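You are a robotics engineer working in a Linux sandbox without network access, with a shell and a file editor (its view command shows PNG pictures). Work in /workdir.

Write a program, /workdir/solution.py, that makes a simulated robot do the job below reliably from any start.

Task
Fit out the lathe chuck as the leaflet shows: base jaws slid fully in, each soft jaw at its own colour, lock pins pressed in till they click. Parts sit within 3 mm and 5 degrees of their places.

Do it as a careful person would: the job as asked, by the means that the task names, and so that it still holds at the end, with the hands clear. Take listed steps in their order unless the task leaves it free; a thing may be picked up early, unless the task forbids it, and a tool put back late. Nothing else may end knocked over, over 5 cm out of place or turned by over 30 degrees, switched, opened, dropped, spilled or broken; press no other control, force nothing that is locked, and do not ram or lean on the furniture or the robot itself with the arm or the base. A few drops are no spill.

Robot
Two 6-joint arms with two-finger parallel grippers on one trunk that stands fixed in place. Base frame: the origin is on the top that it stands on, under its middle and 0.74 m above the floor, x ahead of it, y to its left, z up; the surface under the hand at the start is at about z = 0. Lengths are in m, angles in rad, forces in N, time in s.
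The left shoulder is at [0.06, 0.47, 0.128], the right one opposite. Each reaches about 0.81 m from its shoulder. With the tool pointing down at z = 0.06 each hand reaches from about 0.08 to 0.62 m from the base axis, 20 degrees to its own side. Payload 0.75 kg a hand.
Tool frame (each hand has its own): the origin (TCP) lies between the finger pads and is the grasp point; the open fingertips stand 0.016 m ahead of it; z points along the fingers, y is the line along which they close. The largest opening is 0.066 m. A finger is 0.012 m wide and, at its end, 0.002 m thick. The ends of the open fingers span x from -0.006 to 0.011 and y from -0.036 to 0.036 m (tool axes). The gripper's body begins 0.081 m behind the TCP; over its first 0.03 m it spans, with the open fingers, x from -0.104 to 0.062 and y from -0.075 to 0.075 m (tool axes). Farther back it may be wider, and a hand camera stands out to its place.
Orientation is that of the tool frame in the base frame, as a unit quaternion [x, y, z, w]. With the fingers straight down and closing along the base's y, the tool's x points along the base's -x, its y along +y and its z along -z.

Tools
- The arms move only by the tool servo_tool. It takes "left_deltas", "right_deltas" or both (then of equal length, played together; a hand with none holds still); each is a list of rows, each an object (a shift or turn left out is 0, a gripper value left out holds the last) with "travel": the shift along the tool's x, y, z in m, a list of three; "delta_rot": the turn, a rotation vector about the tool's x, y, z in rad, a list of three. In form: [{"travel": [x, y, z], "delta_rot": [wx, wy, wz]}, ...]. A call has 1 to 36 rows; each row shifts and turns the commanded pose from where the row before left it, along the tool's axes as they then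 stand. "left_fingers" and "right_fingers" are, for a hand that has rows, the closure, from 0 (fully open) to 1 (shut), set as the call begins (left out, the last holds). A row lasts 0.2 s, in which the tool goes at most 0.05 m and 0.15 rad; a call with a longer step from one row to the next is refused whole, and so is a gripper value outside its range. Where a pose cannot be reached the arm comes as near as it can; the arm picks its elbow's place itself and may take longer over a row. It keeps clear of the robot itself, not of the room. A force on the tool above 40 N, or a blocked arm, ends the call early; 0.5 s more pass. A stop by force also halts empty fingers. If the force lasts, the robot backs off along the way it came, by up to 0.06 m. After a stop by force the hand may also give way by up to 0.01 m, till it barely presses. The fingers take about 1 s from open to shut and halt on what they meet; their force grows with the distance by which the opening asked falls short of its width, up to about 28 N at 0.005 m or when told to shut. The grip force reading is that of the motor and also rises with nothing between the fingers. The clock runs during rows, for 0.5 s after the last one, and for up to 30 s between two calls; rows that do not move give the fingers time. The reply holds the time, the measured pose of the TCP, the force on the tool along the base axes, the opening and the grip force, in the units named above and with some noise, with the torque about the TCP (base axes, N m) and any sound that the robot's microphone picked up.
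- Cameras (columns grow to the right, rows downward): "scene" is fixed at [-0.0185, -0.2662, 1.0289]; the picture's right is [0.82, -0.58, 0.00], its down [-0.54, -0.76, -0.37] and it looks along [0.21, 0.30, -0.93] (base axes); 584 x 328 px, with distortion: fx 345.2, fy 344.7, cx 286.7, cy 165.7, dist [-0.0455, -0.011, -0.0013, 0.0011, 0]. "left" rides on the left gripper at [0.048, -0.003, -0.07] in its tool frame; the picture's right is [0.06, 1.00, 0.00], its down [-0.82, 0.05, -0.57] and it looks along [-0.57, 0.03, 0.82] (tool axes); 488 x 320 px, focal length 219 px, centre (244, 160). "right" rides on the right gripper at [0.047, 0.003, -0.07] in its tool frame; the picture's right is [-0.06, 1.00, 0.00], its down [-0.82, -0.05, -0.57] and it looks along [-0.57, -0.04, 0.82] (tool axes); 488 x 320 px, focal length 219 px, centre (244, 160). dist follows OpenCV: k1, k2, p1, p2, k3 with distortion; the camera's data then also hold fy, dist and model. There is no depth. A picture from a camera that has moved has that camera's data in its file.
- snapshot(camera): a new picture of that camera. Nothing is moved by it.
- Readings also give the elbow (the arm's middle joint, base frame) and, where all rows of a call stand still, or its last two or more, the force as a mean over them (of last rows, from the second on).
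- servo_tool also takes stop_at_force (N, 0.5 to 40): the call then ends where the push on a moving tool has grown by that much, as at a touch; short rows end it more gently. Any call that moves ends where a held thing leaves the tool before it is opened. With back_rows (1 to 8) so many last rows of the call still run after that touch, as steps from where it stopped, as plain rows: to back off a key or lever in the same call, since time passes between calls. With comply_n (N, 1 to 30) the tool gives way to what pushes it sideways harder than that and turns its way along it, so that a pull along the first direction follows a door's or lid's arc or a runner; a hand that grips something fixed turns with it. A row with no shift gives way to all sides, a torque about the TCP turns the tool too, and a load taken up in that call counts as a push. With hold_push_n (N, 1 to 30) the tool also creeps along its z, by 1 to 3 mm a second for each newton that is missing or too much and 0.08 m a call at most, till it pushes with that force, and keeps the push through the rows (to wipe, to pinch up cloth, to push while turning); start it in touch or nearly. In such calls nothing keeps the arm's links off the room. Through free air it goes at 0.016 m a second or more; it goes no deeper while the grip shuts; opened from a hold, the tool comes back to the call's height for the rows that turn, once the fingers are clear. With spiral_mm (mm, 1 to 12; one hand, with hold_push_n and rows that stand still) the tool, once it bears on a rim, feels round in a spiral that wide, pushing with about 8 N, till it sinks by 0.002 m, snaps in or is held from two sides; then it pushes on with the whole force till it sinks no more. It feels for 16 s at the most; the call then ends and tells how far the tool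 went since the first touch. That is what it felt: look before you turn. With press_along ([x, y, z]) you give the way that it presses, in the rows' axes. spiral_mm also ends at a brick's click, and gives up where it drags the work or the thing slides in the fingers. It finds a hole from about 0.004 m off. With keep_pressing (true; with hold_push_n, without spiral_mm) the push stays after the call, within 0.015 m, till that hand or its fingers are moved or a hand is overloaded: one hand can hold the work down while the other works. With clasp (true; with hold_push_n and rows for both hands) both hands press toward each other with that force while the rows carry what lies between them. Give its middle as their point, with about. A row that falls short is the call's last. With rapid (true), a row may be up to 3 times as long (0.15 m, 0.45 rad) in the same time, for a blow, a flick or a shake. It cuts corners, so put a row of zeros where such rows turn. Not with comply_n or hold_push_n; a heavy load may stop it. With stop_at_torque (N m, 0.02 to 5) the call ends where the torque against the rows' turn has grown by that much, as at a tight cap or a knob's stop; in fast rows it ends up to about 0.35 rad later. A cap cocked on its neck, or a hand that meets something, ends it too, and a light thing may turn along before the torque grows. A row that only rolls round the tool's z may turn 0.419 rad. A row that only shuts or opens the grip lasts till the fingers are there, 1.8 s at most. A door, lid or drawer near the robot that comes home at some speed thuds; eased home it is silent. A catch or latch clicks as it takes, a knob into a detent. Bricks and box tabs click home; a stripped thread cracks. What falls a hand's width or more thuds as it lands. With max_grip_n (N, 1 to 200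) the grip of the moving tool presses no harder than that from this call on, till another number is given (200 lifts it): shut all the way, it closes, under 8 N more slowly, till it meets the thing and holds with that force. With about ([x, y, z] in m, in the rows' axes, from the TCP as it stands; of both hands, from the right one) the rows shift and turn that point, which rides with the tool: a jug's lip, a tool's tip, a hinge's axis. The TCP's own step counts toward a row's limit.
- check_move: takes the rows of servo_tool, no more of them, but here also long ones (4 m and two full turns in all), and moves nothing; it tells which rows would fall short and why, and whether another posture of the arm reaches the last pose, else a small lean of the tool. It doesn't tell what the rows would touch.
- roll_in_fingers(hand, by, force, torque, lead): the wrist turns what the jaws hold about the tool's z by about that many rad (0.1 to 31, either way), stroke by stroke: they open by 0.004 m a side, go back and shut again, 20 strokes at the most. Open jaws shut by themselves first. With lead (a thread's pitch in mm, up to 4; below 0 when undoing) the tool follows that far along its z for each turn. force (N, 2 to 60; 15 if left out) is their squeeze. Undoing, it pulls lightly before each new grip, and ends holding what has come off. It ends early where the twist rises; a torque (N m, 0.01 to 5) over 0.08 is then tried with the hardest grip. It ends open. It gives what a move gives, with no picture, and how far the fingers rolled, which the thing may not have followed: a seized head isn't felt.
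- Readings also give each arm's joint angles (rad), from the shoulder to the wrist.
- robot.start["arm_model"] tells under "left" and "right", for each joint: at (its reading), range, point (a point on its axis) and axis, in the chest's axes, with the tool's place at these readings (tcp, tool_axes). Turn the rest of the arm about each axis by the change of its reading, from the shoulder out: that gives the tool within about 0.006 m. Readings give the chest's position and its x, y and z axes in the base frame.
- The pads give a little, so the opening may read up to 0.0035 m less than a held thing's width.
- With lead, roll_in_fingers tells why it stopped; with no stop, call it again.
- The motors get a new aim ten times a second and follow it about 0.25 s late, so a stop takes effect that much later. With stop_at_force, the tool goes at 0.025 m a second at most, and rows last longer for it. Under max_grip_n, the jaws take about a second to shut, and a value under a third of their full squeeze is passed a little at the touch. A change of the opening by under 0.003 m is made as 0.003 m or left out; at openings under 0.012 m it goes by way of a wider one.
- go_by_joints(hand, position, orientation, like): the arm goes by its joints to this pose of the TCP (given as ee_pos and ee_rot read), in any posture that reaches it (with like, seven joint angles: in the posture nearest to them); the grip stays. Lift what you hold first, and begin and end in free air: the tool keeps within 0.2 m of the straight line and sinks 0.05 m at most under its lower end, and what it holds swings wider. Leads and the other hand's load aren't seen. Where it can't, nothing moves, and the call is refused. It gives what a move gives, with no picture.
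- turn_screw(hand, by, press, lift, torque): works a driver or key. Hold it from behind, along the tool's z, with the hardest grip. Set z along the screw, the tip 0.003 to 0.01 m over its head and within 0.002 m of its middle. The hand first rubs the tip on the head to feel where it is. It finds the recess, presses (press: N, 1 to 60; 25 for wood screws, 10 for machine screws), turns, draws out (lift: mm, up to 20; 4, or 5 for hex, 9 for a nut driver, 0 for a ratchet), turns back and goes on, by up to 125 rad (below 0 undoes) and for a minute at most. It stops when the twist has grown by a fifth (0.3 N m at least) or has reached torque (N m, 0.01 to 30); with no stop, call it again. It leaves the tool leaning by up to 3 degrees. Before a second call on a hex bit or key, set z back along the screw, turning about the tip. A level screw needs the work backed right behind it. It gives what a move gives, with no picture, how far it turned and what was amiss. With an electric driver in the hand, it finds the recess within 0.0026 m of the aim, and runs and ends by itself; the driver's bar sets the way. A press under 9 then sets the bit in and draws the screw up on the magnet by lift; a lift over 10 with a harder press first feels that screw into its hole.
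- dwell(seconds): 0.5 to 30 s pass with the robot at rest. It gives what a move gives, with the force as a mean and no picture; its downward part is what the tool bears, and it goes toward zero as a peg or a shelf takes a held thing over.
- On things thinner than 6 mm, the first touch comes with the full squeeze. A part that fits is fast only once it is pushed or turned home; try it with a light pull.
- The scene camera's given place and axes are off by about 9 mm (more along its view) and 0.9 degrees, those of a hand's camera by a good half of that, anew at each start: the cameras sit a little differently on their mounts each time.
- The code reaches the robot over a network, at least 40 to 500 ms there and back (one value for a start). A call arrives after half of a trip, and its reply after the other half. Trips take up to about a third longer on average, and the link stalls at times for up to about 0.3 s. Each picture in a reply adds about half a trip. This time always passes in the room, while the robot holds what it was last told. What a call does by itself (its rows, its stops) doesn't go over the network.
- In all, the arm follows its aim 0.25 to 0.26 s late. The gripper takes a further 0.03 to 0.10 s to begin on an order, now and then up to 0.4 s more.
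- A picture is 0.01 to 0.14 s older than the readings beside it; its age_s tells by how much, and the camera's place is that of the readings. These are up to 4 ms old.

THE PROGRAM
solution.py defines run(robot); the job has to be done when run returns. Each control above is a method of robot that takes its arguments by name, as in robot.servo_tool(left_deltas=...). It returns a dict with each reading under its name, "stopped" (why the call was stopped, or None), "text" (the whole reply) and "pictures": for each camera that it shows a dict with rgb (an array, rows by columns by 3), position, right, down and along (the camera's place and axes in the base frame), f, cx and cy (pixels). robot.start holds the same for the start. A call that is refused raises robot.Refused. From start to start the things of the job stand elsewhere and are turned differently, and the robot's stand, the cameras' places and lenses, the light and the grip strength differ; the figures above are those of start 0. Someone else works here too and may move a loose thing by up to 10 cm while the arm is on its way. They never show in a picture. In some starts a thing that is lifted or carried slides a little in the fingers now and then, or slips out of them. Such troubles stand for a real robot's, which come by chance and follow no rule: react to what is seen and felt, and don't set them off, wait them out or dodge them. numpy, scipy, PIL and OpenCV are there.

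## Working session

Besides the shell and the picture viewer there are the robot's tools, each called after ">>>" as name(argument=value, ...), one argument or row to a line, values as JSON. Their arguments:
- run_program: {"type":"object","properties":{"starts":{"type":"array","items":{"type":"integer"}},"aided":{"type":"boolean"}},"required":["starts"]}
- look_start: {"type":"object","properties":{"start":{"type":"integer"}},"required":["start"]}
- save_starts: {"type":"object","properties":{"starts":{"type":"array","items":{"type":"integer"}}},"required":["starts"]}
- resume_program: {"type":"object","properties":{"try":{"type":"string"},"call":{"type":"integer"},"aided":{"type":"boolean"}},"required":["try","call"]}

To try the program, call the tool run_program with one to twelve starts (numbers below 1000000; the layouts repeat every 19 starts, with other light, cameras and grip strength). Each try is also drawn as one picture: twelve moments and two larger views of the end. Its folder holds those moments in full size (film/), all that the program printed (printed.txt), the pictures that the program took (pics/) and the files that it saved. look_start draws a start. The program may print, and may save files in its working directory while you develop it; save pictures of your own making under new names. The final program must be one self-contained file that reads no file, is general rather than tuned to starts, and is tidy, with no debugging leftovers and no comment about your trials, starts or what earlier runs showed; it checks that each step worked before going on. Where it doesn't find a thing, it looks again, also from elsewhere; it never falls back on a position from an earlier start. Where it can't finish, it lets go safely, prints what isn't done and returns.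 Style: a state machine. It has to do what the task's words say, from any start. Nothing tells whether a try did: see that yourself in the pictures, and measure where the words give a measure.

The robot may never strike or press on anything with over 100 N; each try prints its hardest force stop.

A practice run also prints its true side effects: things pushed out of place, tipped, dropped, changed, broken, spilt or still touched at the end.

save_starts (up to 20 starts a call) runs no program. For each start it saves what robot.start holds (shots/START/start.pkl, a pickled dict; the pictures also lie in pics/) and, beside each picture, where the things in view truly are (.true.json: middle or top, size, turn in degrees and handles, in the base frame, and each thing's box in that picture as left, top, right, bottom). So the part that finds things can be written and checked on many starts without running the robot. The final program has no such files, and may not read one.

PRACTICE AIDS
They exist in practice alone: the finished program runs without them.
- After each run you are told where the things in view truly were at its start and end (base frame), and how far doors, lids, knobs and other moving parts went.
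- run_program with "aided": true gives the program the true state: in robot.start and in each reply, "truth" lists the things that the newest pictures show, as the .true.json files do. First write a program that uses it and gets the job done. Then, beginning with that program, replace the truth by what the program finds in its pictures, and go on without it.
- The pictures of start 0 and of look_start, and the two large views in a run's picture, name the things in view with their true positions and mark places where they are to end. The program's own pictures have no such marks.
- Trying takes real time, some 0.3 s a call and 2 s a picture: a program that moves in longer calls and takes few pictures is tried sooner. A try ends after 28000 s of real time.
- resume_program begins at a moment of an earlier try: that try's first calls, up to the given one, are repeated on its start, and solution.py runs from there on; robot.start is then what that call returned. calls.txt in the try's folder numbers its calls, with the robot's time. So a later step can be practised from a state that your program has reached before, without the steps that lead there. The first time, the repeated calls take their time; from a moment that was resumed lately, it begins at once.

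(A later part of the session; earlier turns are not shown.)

View /workdir/view/a.png

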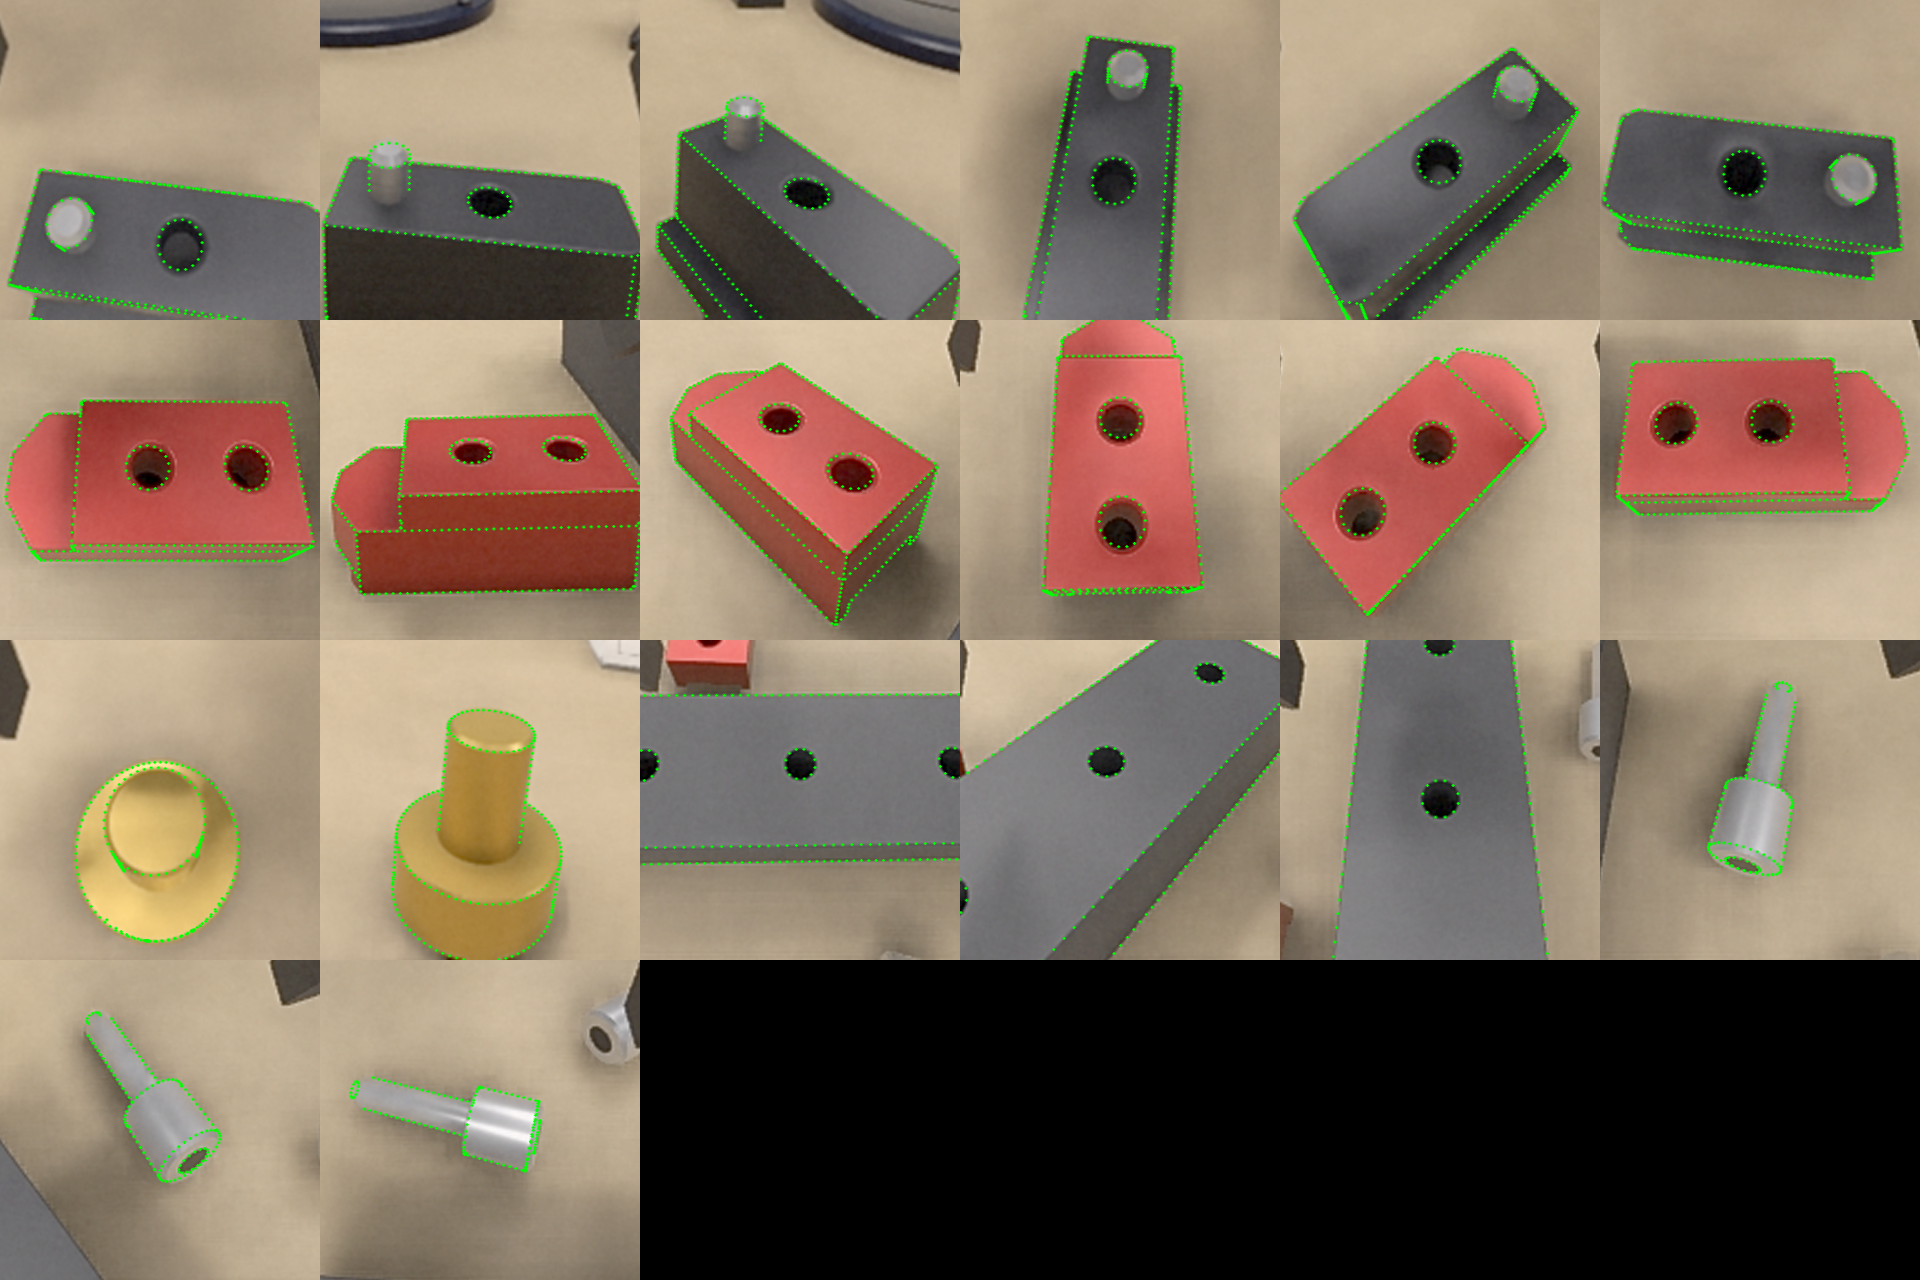

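```bash
cd /workdir; ls; cat src/a_head.py src/b_shape.py; ls dev runs view | head -120
```

```text
dev
pics
runs
shots
solution.py
src
start0
view
"""Fits out the lathe chuck: work stop, base jaws, soft jaws and lock pins, in the leaflet's order."""
import itertools

import cv2
import numpy as np
from scipy.optimize import least_squares
from scipy.spatial.transform import Rotation

MM = 0.001
DEG = np.pi / 180


# ---------------------------------------------------------------- poses

def turn(vector):
    return cv2.Rodrigues(np.asarray(vector, float))[0]


def turn_vector(matrix):
    return Rotation.from_matrix(matrix).as_rotvec()


def rot_x(angle):
    return turn([angle, 0, 0])


def rot_y(angle):
    return turn([0, angle, 0])


def rot_z(angle):
    return turn([0, 0, angle])


def pose(position=(0, 0, 0), rotation=None):
    matrix = np.eye(4)
    matrix[:3, 3] = position
    if rotation is not None:
        matrix[:3, :3] = rotation
    return matrix


def inv(matrix):
    return pose(-matrix[:3, :3].T @ matrix[:3, 3], matrix[:3, :3].T)


def carry(matrix, points):
    return np.asarray(points, float) @ matrix[:3, :3].T + matrix[:3, 3]


def step_pose(step):
    """The pose that a shift and a rotation vector, six numbers, stand for."""
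    return pose(step[:3], turn(step[3:]))


def pose_step(matrix):
    return np.r_[matrix[:3, 3], turn_vector(matrix[:3, :3])]


def heading(matrix):
    return np.arctan2(matrix[1, 0], matrix[0, 0])


def wrap(angle):
    return (angle + np.pi) % (2 * np.pi) - np.pi


def norm(vector):
    return float(np.linalg.norm(vector))


def unit(vector):
    return np.asarray(vector, float) / max(norm(vector), 1e-12)


# ---------------------------------------------------------------- shapes

class Shape:
    """A part as the camera sees it: sample points on its edges, and convex solids that hide them. Built in mm."""

    def __init__(self, spacing=2.0):
        self.spacing = spacing
        self.points = np.zeros((0, 3))
        self.tangents = np.zeros((0, 3))
        self.rods = []
        self.solids = []
        self.corners = []

    def add(self, points, tangents):
        self.points = np.vstack([self.points, points * MM])
        self.tangents = np.vstack([self.tangents, tangents])

    def line(self, start, end):
        start, end = np.array(start, float), np.array(end, float)
        count = max(1, round(norm(end - start) / self.spacing))
        share = (np.arange(count)[:, None] + 0.5) / count
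        self.add(start + share * (end - start), np.tile(unit(end - start), (count, 1)))

    def chain(self, outline, z):
        for start, end in zip(outline, outline[1:]):
            self.line([*start, z], [*end, z])

    def arc(self, x, y, z, radius, start=0.0, end=2 * np.pi, count=None):
        count = count or max(4, round(radius * (end - start) / self.spacing))
        angle = start + (np.arange(count) + 0.5) / count * (end - start)
        cos, sin, zero = np.cos(angle), np.sin(angle), np.zeros(count)
        self.add(np.c_[x + radius * cos, y + radius * sin, z + zero], np.c_[-sin, cos, zero])

    def solid(self, outline, low, high):
        """A convex upright prism; its outline runs counter-clockwise."""
        outline = np.array(outline, float) * MM
        side = np.roll(outline, -1, 0) - outline
        normals = np.c_[side[:, 1], -side[:, 0]] / np.linalg.norm(side, axis=1)[:, None]
        planes = np.vstack([np.c_[normals, np.zeros(len(outline))], [0, 0, 1], [0, 0, -1]])
        self.solids.append((planes, np.r_[(normals * outline).sum(1), high * MM, -low * MM]))
        self.corners.append(np.array([[*corner, z * MM] for corner in outline for z in (low, high)]))

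    def block(self, outline, low, high):
        self.solid(outline, low, high)
        for z in (low, high):
            self.chain(outline + outline[:1], z)
        for corner in outline:
            self.line([*corner, low], [*corner, high])

    def rod(self, x, y, radius, low, high):
        """An upright cylinder, whose outline depends on where it is seen from."""
        angle = np.arange(16) * np.pi / 8
        self.solid(np.c_[x + radius * np.cos(angle), y + radius * np.sin(angle)], low, high)
        count = max(1, round((high - low) / self.spacing))
        heights = low + (np.arange(count) + 0.5) / count * (high - low)
        self.rods.append((np.array([x, y]) * MM, radius * MM, heights * MM))

    def edges(self, eye):
        """All edge points and their directions, for an eye at this place."""
        points, tangents = [self.points], [self.tangents]
        for centre, radius, heights in self.rods:
            away = eye[:2] - centre
            spread = np.arccos(min(1.0, radius / max(norm(away), 1e-9)))
            for angle in np.arctan2(away[1], away[0]) + np.array([spread, -spread]):
                place = centre + radius * np.array([np.cos(angle), np.sin(angle)])
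                points.append(np.c_[np.tile(place, (len(heights), 1)), heights])
                tangents.append(np.tile([0.0, 0.0, 1.0], (len(heights), 1)))
        return np.vstack(points), np.vstack(tangents)

    def hides(self, eye, points, grow=-0.3 * MM):
        """Which of the points lie in or behind a solid."""
        hidden = np.zeros(len(points), bool)
        for planes, offsets in self.solids:
            room = offsets + grow - points @ planes.T
            rate = (eye - points) @ planes.T
            share = room / np.where(np.abs(rate) < 1e-12, 1e-12, rate)
            enter = np.where(rate < 0, share, 0.0).max(1)
            leave = np.where(rate < 0, 1.0, share).min(1)
            hidden |= np.maximum(enter, 0.0) < np.minimum(leave, 1.0)
        return hidden

dev:
base0.py
cal0.pkl
cam.py
chuck0.pkl
chuck1.pkl
crop.py
e1.py
e2.py
e3.py
e4.py
e5.py
geo.py
lmont.py
mont.py
mont2.py
mount0.pkl
parts1.pkl
ref.pkl
t.py

runs:
002_start1
003_start0
004_start0
005_start0
006_start0
007_start0
007_start7

view:
a.png
b.png
m0.png
m1.png
m2.png
```

```bash
cd /workdir; cat dev/base0.py; cat dev/geo.py; cat dev/cam.py
```

```text
import numpy as np, cv2, pickle, time, os
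from scipy.spatial.transform import Rotation as Rot
np.set_printoptions(precision=4, suppress=True, linewidth=160)
def rz(a): return Rot.from_rotvec([0,0,a]).as_matrix()
def ry(a): return Rot.from_rotvec([0,a,0]).as_matrix()
def rx(a): return Rot.from_rotvec([a,0,0]).as_matrix()
DOWN=np.diag([-1.,1,-1])
D=np.pi/180
class Arm:
    def __init__(s,robot,hand):
        s.r=robot; s.h=hand; s.take(robot.start); s.cp=s.p.copy(); s.cR=s.R.copy()
    def take(s,rep):
        s.rep=rep; s.p=np.array(rep[s.h+'_ee_pos']); s.R=Rot.from_quat(rep[s.h+'_ee_rot']).as_matrix()
    def rows(s,p,R,step=0.03,rstep=0.12,n=None):
        d=np.asarray(p)-s.cp; w=Rot.from_matrix(s.cR.T@R).as_rotvec()
        n=n or int(max(1,np.ceil(np.linalg.norm(d)/step),np.ceil(np.linalg.norm(w)/rstep)))
        out=[];Rc=s.cR
        for i in range(n):
            out.append({'travel':(Rc.T@d/n).tolist(),'delta_rot':(w/n).tolist()})
            Rc=Rc@Rot.from_rotvec(w/n).as_matrix()
        return out
    def go(s,p,R=None,fingers=None,step=0.03,rstep=0.12,n=None,quiet=False,**kw):
        R=s.cR if R is None else R
        rows=s.rows(p,R,step,rstep,n)
        while rows:
            a={s.h+'_deltas':rows[:36]}; rows=rows[36:]
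            if fingers is not None: a[s.h+'_fingers']=fingers
            rep=s.r.servo_tool(**a,**kw)
        s.take(rep); s.cp=np.array(p,float); s.cR=R
        if not quiet: print('go',s.h,'t',rep['clock'],'cmd',s.cp,'err',(s.p-s.cp)*1000,'rot',Rot.from_matrix(s.R@s.cR.T).as_rotvec()/D,'F',rep[s.h+'_ft_force'],'w',rep[s.h+'_gripper_width'],rep['stopped'],list(rep.get('pictures',{})))
        return rep
    def snap(s):
        rep=s.r.snapshot(camera=s.h); return rep
SH={'left':np.array([0.06,0.47,0.128]),'right':np.array([0.06,-0.47,0.128])}
def ik(hand,p,R):
    w=np.asarray(p)-0.2*R[:,2]-SH[hand]
    q1=np.arctan2(w[1],w[0]); r=np.hypot(w[0],w[1]); d=np.hypot(r,w[2])
    a,b=np.hypot(0.0595,0.3),0.3
    if d>a+b-0.002: return None
    off=np.arctan2(0.0595,0.3)
    bend=np.arccos((d*d-a*a-b*b)/(2*a*b))
    up=np.arctan2(r,w[2])-np.arctan2(b*np.sin(bend),a+b*np.cos(bend))
    q2=up-off; q4=bend+off
    M=(rz(q1)@ry(q2+q4)).T@R
    q6=np.arccos(np.clip(M[2,2],-1,1)); q5=np.arctan2(M[1,2],M[0,2]); q7=np.arctan2(M[2,1],-M[2,0])
    return np.array([q1,q2,q4,q5,q6,q7])
def okq(q): return q is not None and abs(q[0])<3 and -1.78<q[1]<1.19 and q[2]<3.05 and abs(q[3])<3 and q[4]<2.17 and abs(q[5])<3.0
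CAMT=np.array([0.0475,0,-0.07])
def tool(yaw,pitch): return rz(yaw*D)@ry(-pitch*D)@DOWN
def look(P,dist,yaw,pitch,off=14):
    R=tool(yaw,pitch); d=R@np.array([-np.sin(off*D),0,np.cos(off*D)])
    return np.asarray(P)-d*dist-R@CAMT,R
def pathok(h,p0,R0,p1,R1):
    w=Rot.from_matrix(R0.T@R1).as_rotvec(); last=None
    for t in np.linspace(0,1,25):
        q=ik(h,p0+(p1-p0)*t,R0@Rot.from_rotvec(w*t).as_matrix())
        if not okq(q): return False
        if last is not None and np.abs(q-last).max()>1: return False
        last=q
    return True
LOG=[]
def shot(A,tag=''):
    rep=A.snap(); pic=rep['pictures'][A.h]
    LOG.append(dict(tag=tag,hand=A.h,pic=pic,p=A.p.copy(),R=A.R.copy(),q=A.rep[A.h+'_joint angles'],w=A.rep[A.h+'_gripper_width']))
    pickle.dump(LOG,open('log.pkl','wb'))
def visit(A,P,dist,yaw,pitch,tag,off=14,zmin=0.03,fingers=None):
    p,R=look(P,dist,yaw,pitch,off)
    low=min((p+R@np.array(c))[2] for c in ([0,0,.016],[.062,0,-.081],[-.104,0,-.081],[-.104,0,-.13]))
    if low<zmin or not pathok(A.h,A.cp,A.cR,p,R): print('skip',tag,yaw,pitch,p,low,ik(A.h,p,R)); return
    A.go(p,R,fingers=fingers); A.go(p,R,quiet=True); shot(A,tag)
def fk(hand,q):
    R=rz(q[0])@ry(q[1]); p=SH[hand]+R@[0.0595,0,0.3]; R=R@ry(q[2]); p=p+R@[0,0,0.3]; R=R@rz(q[3])@ry(q[4])@rz(q[5]); return p+0.2*R[:,2],R
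def qread(A): return np.array(A.rep[A.h+'_joint angles'])[[0,1,3,4,5,6]]*([-1,1,1,-1,1,-1] if A.h=='left' else 1)
def qpath(A,qs,**kw):
    rows=[]
    for q in qs:
        p,R=fk(A.h,q); rows+=A.rows(p,R,n=1); A.cp,A.cR=p,R
    rep=A.r.servo_tool(**{A.h+'_deltas':rows},**kw); A.take(rep); return rep
# parametrised models for measuring
import sys; sys.path.insert(0,'/workdir/dev')
exec(open('/workdir/src/a_head.py').read()); exec(open('/workdir/src/b_shape.py').read())
import pickle
np.set_printoptions(precision=3, suppress=True, linewidth=170)
class Fixed(Shape):
    """keeps sample counts the same while the parameters vary"""
    memo={}
    def __init__(s,key,spacing=2.0): super().__init__(spacing); s.key=key; s.i=0
    def cnt(s,n):
        s.i+=1; return Fixed.memo.setdefault((s.key,s.i),n)
    def line(s,a,b):
        a,b=np.array(a,float),np.array(b,float); n=s.cnt(max(1,round(norm(b-a)/s.spacing)))
        sh=(np.arange(n)[:,None]+.5)/n; s.add(a+sh*(b-a),np.tile(unit(b-a),(n,1)))
    def arc(s,x,y,z,r,a=0.,b=2*np.pi,count=None): super().arc(x,y,z,r,a,b,s.cnt(count or max(4,round(r*(b-a)/s.spacing))))
    def rod(s,x,y,r,lo,hi):
        super().rod(x,y,r,lo,hi); c,rr,h=s.rods.pop(); n=s.cnt(len(h)); s.rods.append((c,rr,(lo+(np.arange(n)+.5)/n*(hi-lo))*MM))
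def r2(a,pts): return [tuple(rot_z(a*DEG)[:2,:2]@p) for p in pts]
def chuck(g):
    s=Fixed('chuck',2.5); R=g['R']; m=g['mouth']; w=g['slot']
    for a in (180,60,-60):
        ex=np.sqrt(g['Rt']**2-m*m); e2=np.sqrt(R*R-m*m)
        s.chain(r2(a,[(ex,m),(g['lip2'],m),(g['lip1'],w),(g['end'],w),(g['end'],-w),(g['lip1'],-w),(g['lip2'],-m),(ex,-m)]),0)
        for k in (1,-1):
            s.arc(*r2(a,[(g['dx'],k*g['dy'])])[0],0,g['dr'])
            s.chain(r2(a,[(g['lip2'],k*m),(g['lip1'],k*w),(g['end'],k*w)]),-g['lipz'])
            s.chain(r2(a,[(e2,k*m),(g['end'],k*m)]),-g['depth'])
            c=r2(a,[(e2,k*m)])[0]; s.line([*c,-2],[*c,-g['depth']])
            o=[(g['end'],k*w),(g['lip1'],k*w),(g['lip2'],k*m),(g['end'],k*m)]
            s.solid(r2(a,o[::k]),-g['lipz'],0)
        s.chain(r2(a,[(g['end'],m),(g['end'],-m)]),-g['depth'])
        s.arc(*r2(a+60,[(g['sr'],0)])[0],0,g['srr'])
        h=np.arcsin(m/R)
        s.arc(0,0,0,g['Rt'],a*DEG+h,(a+120)*DEG-h); s.arc(0,0,-g['cz'],R,a*DEG+h,(a+120)*DEG-h); s.arc(0,0,-g['depth'],R,a*DEG-h,a*DEG+h)
        an=np.linspace(a*DEG+h,(a+120)*DEG-h,12)
        s.solid([tuple(x) for x in np.c_[np.cos(an),np.sin(an)]*g['Rt']]+r2(a+120,[(g['end'],-m)])+r2(a,[(g['end'],m)]),-g['depth'],0)
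    s.solid([p for a in (-60,60,180) for p in r2(a,[(g['end'],-m),(g['end'],m)])],-g['depth'],0)
    s.arc(0,0,0,g['bore'])
    s.rod(0,0,R,-g['h1'],-g['depth']); s.arc(0,0,-g['h1'],R)
    s.rod(0,0,g['Rf'],-g['h'],-g['h1']); s.arc(0,0,-g['h'],g['Rf'])
    return s
CH=dict(R=85,Rt=83.5,cz=1.5,mouth=16,slot=11,lip1=66,lip2=71,end=24,dx=63.1,dy=27.5,dr=6,lipz=8,depth=16,sr=59,srr=7,bore=20,h1=56,h=66,Rf=100)
def base(g):
    s=Fixed('base',1.5); L=g['L']/2; w=g['w']; f=g['f']; c=g['c']; c2=g['c2']
    s.block([(-L,-w+c),(-L+c,-w),(L,-w),(L,w),(-L+c,w),(-L,w-c)],g['fz'],g['h'])
    s.block([(-L,-f+c2),(-L+c2,-f),(L,-f),(L,f),(-L+c2,f),(-L,f-c2)],0,g['fz'])
    s.arc(g['hx'],0,g['h'],g['hr']); s.rod(g['sx'],0,g['sr'],g['h'],g['sz']); s.arc(g['sx'],0,g['sz'],g['sr'])
    return s
BJ=dict(L=60,w=10.5,f=15.5,c=3,c2=3,fz=7,h=30,hx=2,hr=4.5,sx=22,sr=3.5,sz=38.5)
def soft(g):
    s=Fixed('soft',1.5); w=g['w']; b=g['back']; st=g['step']; n=b-g['L']
    s.block([(st,-w),(b,-w),(b,w),(st,w)],g['z1'],g['h'])
    o=[(n,-g['n0']),(n+g['x1'],-g['n1']),(n+g['x2'],-w),(st,-w),(st,w),(n+g['x2'],w),(n+g['x1'],g['n1']),(n,g['n0'])]
    s.solid(o[:3]+[(b,-w),(b,w)]+o[5:],g['g'],g['z1'])
    s.chain(o[4:]+o[:4],g['z1']); s.chain(o[5:]+o[:3],g['g'])
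    for k in (1,-1):
        s.line([n+g['x2'],k*w,0],[b,k*w,0]); s.line([b,k*w,0],[b,k*w,g['z1']]); s.line([n+g['x2'],k*w,0],[n+g['x2'],k*w,g['z1']])
        s.line([b,k*w,0],[b,k*g['gw'],0]); s.line([b,k*g['gw'],0],[b,k*g['gw'],g['g']])
        s.solid([(n+g['x2'],k*g['gw']),(b,k*g['gw']),(b,k*w),(n+g['x2'],k*w)][::k],0,g['g'])
    s.line([b,g['gw'],g['g']],[b,-g['gw'],g['g']])
    for x in (g['h1'],g['h2']): s.arc(x,0,g['h'],g['hr'])
    return s
SJ=dict(L=64,w=15,back=32,step=-16,z1=17,h=24,n0=4,x1=3,n1=10,x2=9,g=4,gw=11,h1=1,h2=22,hr=4.3,hz=0.8)
def pin(g):
    s=Fixed('pin',1.5)
    s.rod(0,0,g['R'],0,g['h']); s.arc(0,0,0,g['R']); s.arc(0,0,g['h'],g['R']); s.arc(0,0,g['top'],g['sr'],count=16)
    s.rod(0,0,g['r'],-g['l'],0); s.arc(0,0,g['top']-g['L'],g['tr'],count=12)
    return s
PN=dict(R=8,h=15.5,top=17,sr=3.7,r=3.7,l=27.5,L=47,tr=2.5)
def stop(g):
    s=Fixed('stop',1.5)
    s.rod(0,0,g['R'],g['z0'],g['z1']); s.arc(0,0,g['z0'],g['R']); s.arc(0,0,g['z1'],g['R'])
    s.rod(0,0,g['r'],g['z1'],g['z2']); s.arc(0,0,g['z2'],g['r'])
    return s
ST=dict(R=19.5,z0=1.5,z1=16,r=9,z2=43)
def stand(g):
    s=Fixed('stand',2.5); a,b=g['a'],g['b']
    s.block([(-a,-b),(a,-b),(a,b),(-a,b)],0,g['h'])
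    for y in (-g['p'],0,g['p']): s.arc(0,y,g['h'],g['r'])
    return s
SD=dict(a=22,b=68,h=39,p=45,r=4.7)
F=218.9; C0=np.array([243.5,159.5])
def proj(T,P):
    q=carry(T,P); return q[:,:2]/q[:,2:]*F+C0
def sample(img,uv): return cv2.remap(img,uv.astype(np.float32),None,cv2.INTER_CUBIC,borderMode=cv2.BORDER_REPLICATE)
def match(img,mask,T,s,reach):
    eye=inv(T)[:3,3]; P,Tn=s.edges(eye); uv=proj(T,P); t=proj(T,P+Tn*1e-4)-uv; ln=np.linalg.norm(t,axis=1); t/=ln[:,None]+1e-12; n=np.c_[-t[:,1],t[:,0]]
    ok=~s.hides(eye,P)&(uv[:,0]>2)&(uv[:,0]<485)&(uv[:,1]>2)&(uv[:,1]<317)&(carry(T,P)[:,2]>.02)&(ln>0.03)
    idx=np.flatnonzero(ok); idx=idx[mask[uv[idx,1].astype(int),uv[idx,0].astype(int)]==0]
    o=np.arange(-reach-1,reach+1.01,0.25)
    pr=sum(sample(img,uv[idx,None]+o[None,:,None]*n[idx,None]+k*t[idx,None]) for k in (-1,0,1))/3
    g=np.linalg.norm(pr[:,4:]-pr[:,:-4],axis=2); o=o[2:-2]
    pk=(g[:,1:-1]>=g[:,:-2])&(g[:,1:-1]>g[:,2:]); sc=np.where(pk,np.minimum(g[:,1:-1],0.1)*np.exp(-.5*(o[1:-1]/reach*1.5)**2),0)
    j=sc.argmax(1)+1; r=np.arange(len(idx)); a,b,c=g[r,j-1],g[r,j],g[r,j+1]
    d=o[j]+0.25*0.5*(a-c)/np.minimum(a-2*b+c,-1e-9); good=(sc.max(1)>0)&(b>0.012)
    return idx[good],(uv[idx]+d[:,None]*n[idx])[good],n[idx][good],np.minimum(b[good]/0.05,1)
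def prep(l):
    return cv2.GaussianBlur(np.sqrt(l['pic']['rgb'].astype(np.float32)/255),(0,0),0.5)
def fmask(l,ref):
    return cv2.dilate(ref,np.ones((5,5),np.uint8))
def resid(T,s,m):
    P,_=s.edges(inv(T)[:3,3]); return ((proj(T,P[m[0]])-m[1])*m[2]).sum(1)*m[3]
def fit(img,mask,T,s,reaches=(8,6,4,3,2,2),sig=(.02,.02,.02,.05,.05,.05)):
    T0=T
    for re in reaches:
        m=match(img,mask,T,s,re)
        x=least_squares(lambda x:np.r_[resid(T@step_pose(x),s,m),pose_step(inv(T0)@T@step_pose(x))/sig*0.3],np.zeros(6),loss='cauchy',f_scale=re/4,x_scale=[1e-3]*3+[1e-2]*3,max_nfev=10).x
        T=T@step_pose(x)
    return T
def bundle(views,make,g,free,rounds=3,reach=1.5):
    for it in range(rounds):
        s=make(g); ms=[match(v['img'],v['mask'],v['T'],s,reach) for v in views]; n=len(free)
        def f(x):
            s=make({**g,**{k:g[k]+x[i] for i,k in enumerate(free)}})
            return np.concatenate([np.r_[resid(v['T']@step_pose(x[n+6*i:n+6*i+6]*([1e-3]*3+[1e-2]*3)),s,m),x[n+6*i:n+6*i+6]*.02] for i,(v,m) in enumerate(zip(views,ms))]+[x[:n]*.2])
        r=least_squares(f,np.zeros(n+6*len(views)),loss='cauchy',f_scale=0.3,max_nfev=8); x=r.x
        g={**g,**{k:g[k]+x[i] for i,k in enumerate(free)}}
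        for i,v in enumerate(views): v['T']=v['T']@step_pose(x[n+6*i:n+6*i+6]*([1e-3]*3+[1e-2]*3))
        print(np.median(np.abs(r.fun)).round(3),{k:round(float(g[k]),2) for k in g})
    return g
def draw(l,T,s,sc=3,box=None,gm=0.7):
    im=(255*(l['pic']['rgb'][:,:,::-1]/255.)**gm).astype(np.uint8); im=cv2.resize(im,None,fx=sc,fy=sc,interpolation=cv2.INTER_CUBIC)
    eye=inv(T)[:3,3]; P,_=s.edges(eye); uv=(proj(T,P[~s.hides(eye,P)])+.5)*sc-.5
    for u in uv:
        if np.abs(u).max()<1e4: cv2.circle(im,(int(u[0]*16),int(u[1]*16)),14,(0,255,0),-1,cv2.LINE_AA,4)
    if box:
        c=np.clip(np.median(uv,0),box/2,np.array(im.shape[1::-1])-box/2); im=im[int(c[1]-box/2):int(c[1]-box/2)+box,int(c[0]-box/2):int(c[0]-box/2)+box]
    return im[::-1,::-1]
def grid(ims,cols,out='/workdir/view/a.png'):
    ims=list(ims)
    while len(ims)%cols: ims.append(np.zeros_like(ims[0]))
    cv2.imwrite(out,np.vstack([np.hstack(ims[i:i+cols]) for i in range(0,len(ims),cols)]))
def campose(pic):
    u,_,v=np.linalg.svd(np.array([pic['right'],pic['down'],pic['along']]).T); return pose(pic['position'],u@v)
def coarse(img,mask,T,s,rng=30):
    eye=inv(T)[:3,3]; P,Tn=s.edges(eye); v=~s.hides(eye,P); P,Tn=P[v],Tn[v]; uv=proj(T,P); t=proj(T,P+Tn*1e-4)-uv; t/=np.linalg.norm(t,axis=1)[:,None]+1e-12
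    b=cv2.GaussianBlur(img,(0,0),1.5); gx=cv2.Sobel(b,-1,1,0)/8; gy=cv2.Sobel(b,-1,0,1)/8; gx[mask>0]=0; gy[mask>0]=0
    sh=np.mgrid[-rng:rng+1:2,-rng:rng+1:2].reshape(2,-1).T
    m=(uv[None]+sh[:,None]).astype(np.float32)
    sc=np.minimum(np.linalg.norm(cv2.remap(gx,m,None,1)*-t[:,1:]+cv2.remap(gy,m,None,1)*t[:,:1],axis=2),0.04).sum(1)
    d=sh[sc.argmax()]; c=np.median(uv,0); a=unit(np.r_[(c-C0)/F,1]); b=unit(np.r_[(c+d-C0)/F,1])
    return pose((0,0,0),turn(np.cross(a,b)))@T
SH={'left':np.array([0.06,0.47,0.128]),'right':np.array([0.06,-0.47,0.128])}
def joints(hand,q7):
    q=np.array(q7)[[0,1,3,4,5,6]]*([-1,1,1,-1,1,-1] if hand=='left' else 1)
    return q
def frames(hand,q):
    T=pose(SH[hand]); out=[]
    for a,off,qi in zip((2,1,1,2,1,2),((0,0,0),(0,0,0),(.0595,0,.3),(0,0,0),(0,0,.3),(0,0,0)),q):
        T=T@pose(off,turn(np.eye(3)[a]*qi)); out.append((T[:3,3].copy(),T[:3,a].copy(),T))
    return out,T@pose((0,0,.2))
def grav(hand,q):
    fr,T=frames(hand,q)
    ms=[(1,carry(fr[1][2],[.02,0,.2]),.8),(2,carry(fr[2][2],[0,0,.1]),.32),(3,carry(fr[3][2],[0,0,.25]),.41),(4,carry(fr[4][2],[0,0,.04]),.11),(5,carry(fr[5][2],[-.01,0,.09]),.6)]
    return np.array([sum(np.cross(c-fr[j][0],[0,0,-9.81*m])@fr[j][1] for k,c,m in ms if k>=j) for j in range(6)])
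def bend(hand,q,d):
    return frames(hand,q+d)[1]@inv(frames(hand,q)[1])
def calcam(l):
    x,NOM=pickle.load(open('/workdir/dev/cal0.pkl','rb')); h=l['hand']; y=x[4:16] if h=='left' else x[16:28]
    return bend(h,joints(h,l['q']),y[6:])@campose(l['pic'])@step_pose(y[:6])
import numpy as np, cv2, json
class Cam:
    def __init__(s,d):
        s.p=np.array(d['position'],float); R=np.array([d['right'],d['down'],d['along']],float).T
        u,_,v=np.linalg.svd(R); s.R=u@v
        s.K=np.array([[d['f'],0,d['cx']],[0,d.get('fy',d['f']),d['cy']],[0,0,1.]]); s.dist=np.array(d.get('dist',[0,0,0,0,0]),float)
    def ray(s,uv):
        n=cv2.undistortPoints(np.array(uv,float).reshape(-1,1,2),s.K,s.dist).reshape(-1,2)
        return np.c_[n,np.ones(len(n))]@s.R.T
    def hit(s,uv,z):
        r=s.ray(uv); return s.p+r*((z-s.p[2])/r[:,2])[:,None]
    def proj(s,P):
        q=(np.asarray(P,float).reshape(-1,3)-s.p)@s.R
        return cv2.projectPoints(q,np.zeros(3),np.zeros(3),s.K,s.dist)[0].reshape(-1,2)
```

View /workdir/start0/pics/000_scene.png

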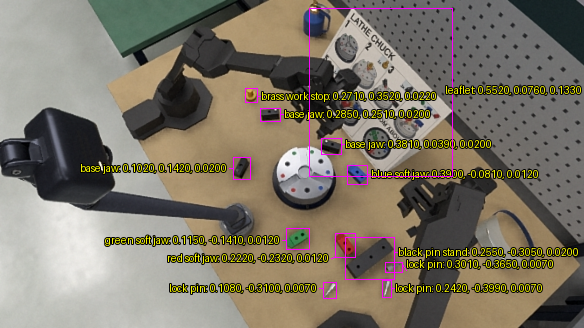

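```bash
cd /workdir; cat dev/e4.py | head -40; ls runs/005_start0 runs/007_start7; python3 - <<'E'
import pickle
s=pickle.load(open('shots/3/start.pkl','rb'))
for k,v in s.items():
    if k=='pictures':
        for c,p in v.items(): print(c,{a:(b if a!='rgb' else b.shape) for a,b in p.items()})
    elif k in('text','arm_model'): print(k,str(v)[:300])
    else: print(k,v)
E
cat shots/3/pics/*scene.true.json | head -c 1500
```

```text
def run(robot):
    L=Arm(robot,'left'); Q=Arm(robot,'right')
    def show(A,tag,p0):
        print(tag,'t %.1f'%A.rep['clock'],'cmd',((A.cp-p0)*1000).round(1),'at',((A.p-p0)*1000).round(1),'rot',(Rot.from_matrix(A.R@A.cR.T).as_rotvec()/D).round(1),'F',A.rep.get(A.h+'_mean force',A.rep[A.h+'_ft_force']))
    p0=np.array([0.3,0.1,0.12]); R=tool(-120,0)
    L.go(p0+[0,0,0.06],R,quiet=True); L.go(p0,R,quiet=True); show(L,'arrive',p0)
    for i in range(3): L.go(p0,n=5,quiet=True); show(L,'hold',p0)
    for ax in range(3):
        for k in (1,2,3,4,6,8,7,6,5,4,2,0):
            L.go(p0+np.eye(3)[ax]*k*0.001,quiet=True); show(L,'ax%d'%ax,p0)
    for st in (0.002,0.005,0.02):
        L.go(p0+[0,0,0.04],quiet=True); show(L,'up',p0)
        L.go(p0,step=st,quiet=True); show(L,'down%g'%st,p0)
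    for k in (1,2,3,2,1,0):
        L.go(p0,tool(-120+k,0),quiet=True); show(L,'yaw%d'%k,p0)
    for k in (1,2,3,2,1,0):
        L.go(p0,tool(-120,k),quiet=True); show(L,'pitch%d'%k,p0)
runs/005_start0:
calls.txt
film
film.png
log.pkl
pics
printed.txt
solution.py

runs/007_start7:
calls.txt
dyn.pkl
film
film.png
pics
printed.txt
solution.py
stopped None
text clock: 0.0
left_ee_pos: [0.3479, 0.0573, 0.2382]
left_ee_rot: [0.002, 1.0, 0.007, -0.004]
left_ft_force: [0.7, -0.8, 0.9]
left_ft_torque: [0.02, -0.05, 0.04]
left_gripper_width: 0.066
left_gripper_force: 0.1
left_joint angles: [0.962, 0.628, 0.0, 0.595, 0.0, 1.936, 0.956]
left_elbow: [0.1882, 0.286,
clock 0.0
left_ee_pos [0.3479, 0.0573, 0.2382]
left_ee_rot [0.002, 1.0, 0.007, -0.004]
left_ft_force [0.7, -0.8, 0.9]
left_ft_torque [0.02, -0.05, 0.04]
left_gripper_width 0.066
left_gripper_force 0.1
left_joint angles [0.962, 0.628, 0.0, 0.595, 0.0, 1.936, 0.956]
left_elbow [0.1882, 0.286, 0.3359]
right_ee_pos [0.3118, -0.2788, 0.336]
right_ee_rot [-0.002, 1.0, -0.004, -0.004]
right_ft_force [-0.3, 0.4, -0.3]
right_ft_torque [0.0, 0.01, -0.02]
right_gripper_width 0.066
right_gripper_force 0.1
right_joint angles [0.649, -0.073, 0.0, 1.29, 0.0, 1.939, 0.646]
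right_elbow [0.0902, -0.447, 0.432]
chest position [0.0, 0.0001, 0.128]
chest axes [[1.0, 0.0004, 0.0], [-0.0004, 1.0, 0.0], [0.0, 0.0, 1.0]]
scene {'position': array([-0.0494, -0.0909,  1.0081]), 'right': array([ 0.524 , -0.8517,  0.    ]), 'down': array([-0.8292, -0.5102, -0.2282]), 'along': array([ 0.1943,  0.1196, -0.9736]), 'f': 391.8, 'cx': 286.7, 'cy': 165.7, 'fy': 391.3, 'dist': array([-0.0455, -0.011 , -0.0013,  0.0011,  0.    ]), 'model': 'radial', 'age_s': 0.086, 'rgb': (328, 584, 3)}
right {'position': array([ 0.2651, -0.2755,  0.4059]), 'right': array([ 0.0558,  0.9984, -0.0091]), 'down': array([ 0.8227, -0.0407,  0.5672]), 'along': array([ 0.5659, -0.039 , -0.8236]), 'f': 218.9, 'cx': 244.0, 'cy': 160.0, 'age_s': 0.084, 'rgb': (320, 488, 3)}
left {'position': array([0.3017, 0.0544, 0.3084]), 'right': array([-0.0563,  0.9983,  0.0146]), 'down': array([0.8225, 0.038 , 0.5675]), 'along': array([ 0.5659,  0.044 , -0.8233]), 'f': 218.9, 'cx': 244.0, 'cy': 160.0, 'age_s': 0.099, 'rgb': (320, 488, 3)}
arm_model {'left': {'at': [0.96168, 0.62849, 0.0, 0.59586, 0.00035, 1.93487, 0.95609], 'range': [[-3.05433, 3.05433], [-1.81514, 1.22173], [0.0, 0.0], [0.03491, 3.10669], [-3.05433, 3.05433], [-1.8326, 2.19911], [-3.05433, 3.05433]], 'point': [[0.06, 0.47, -0.048], [0.06, 0.47, 0.0], [0.06, 0.47, 0.0], [0.188
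{"time_s": 0.0, "things": [{"name": "brass work stop", "centre": [0.221, 0.381, 0.022], "size": [0.039, 0.039, 0.044], "yaw": -52.0, "tilt": 0, "foot_top_z": [0.0, 0.044], "box": [185, 77, 200, 94]}, {"name": "base jaw", "centre": [0.074, 0.115, 0.02], "size": [0.06, 0.031, 0.04], "yaw": -157.0, "tilt": 0, "foot_top_z": [0.0, 0.04], "box": [236, 167, 251, 193]}, {"name": "red soft jaw", "centre": [0.267, -0.209, 0.012], "size": [0.064, 0.03, 0.024], "yaw": -77.0, "tilt": 0, "foot_top_z": [0.0, 0.024], "box": [377, 173, 405, 191]}, {"name": "base jaw", "centre": [0.095, 0.237, 0.02], "size": [0.06, 0.031, 0.04], "yaw": 84.0, "tilt": 0, "foot_top_z": [0.0, 0.04], "box": [197, 138, 222, 161]}, {"name": "blue soft jaw", "centre": [0.36, -0.133, 0.012], "size": [0.064, 0.03, 0.024], "yaw": -62.0, "tilt": 0, "foot_top_z": [0.0, 0.024], "box": [368, 130, 395, 145]}, {"name": "base jaw", "centre": [0.385, 0.276, 0.02], "size": [0.06, 0.031, 0.04], "yaw": 157.0, "tilt": 0, "foot_top_z": [0.0, 0.04], "box": [245, 47, 268, 69]}, {"name": "green soft jaw", "centre": [0.114, -0.117, 0.012], "size": [0.064, 0.03, 0.024], "yaw": 141.0, "tilt": 0, "foot_top_z": [0.0, 0.024], "box": [315, 204, 342, 224]}, {"name": "lock pin", "centre": [0.156, -0.26, 0.007], "size": [0.016, 0.016, 0.047], "yaw": 112.0, "tilt": 82, "foot_top_z": [-0.004, 0.018], "box": [377, 226, 397, 234]}, {"name": "lock pin", "centre": [0.207, -0.241, 0.007], "size": [0.016, 0.016, 0.047], "yaw": 41.0, "tilt": 83, "foot_top
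```

```bash
cd /workdir; python3 dev/lmont.py runs/005_start0/log.pkl view/a.png 3 1.0 21 22 23 24 25 3; cat dev/lmont.py
```

```text
import sys, cv2, numpy as np, pickle
# usage: lmont.py log.pkl out cols scale idx...
L=pickle.load(open(sys.argv[1],'rb')); out,cols,sc=sys.argv[2],int(sys.argv[3]),float(sys.argv[4])
ims=[]
for i in map(int,sys.argv[5:]):
    im=L[i]['pic']['rgb'][::-1,::-1,::-1]
    g=255*(im/255.)**0.7
    im=cv2.resize(g.astype(np.uint8),None,fx=sc,fy=sc,interpolation=cv2.INTER_CUBIC)
    cv2.putText(im,f"{i} {L[i]['tag']}",(5,20),0,0.6,(0,0,255),2); ims.append(im)
while len(ims)%cols: ims.append(np.zeros_like(ims[0]))
cv2.imwrite(out,np.vstack([np.hstack(ims[i:i+cols]) for i in range(0,len(ims),cols)]))
```

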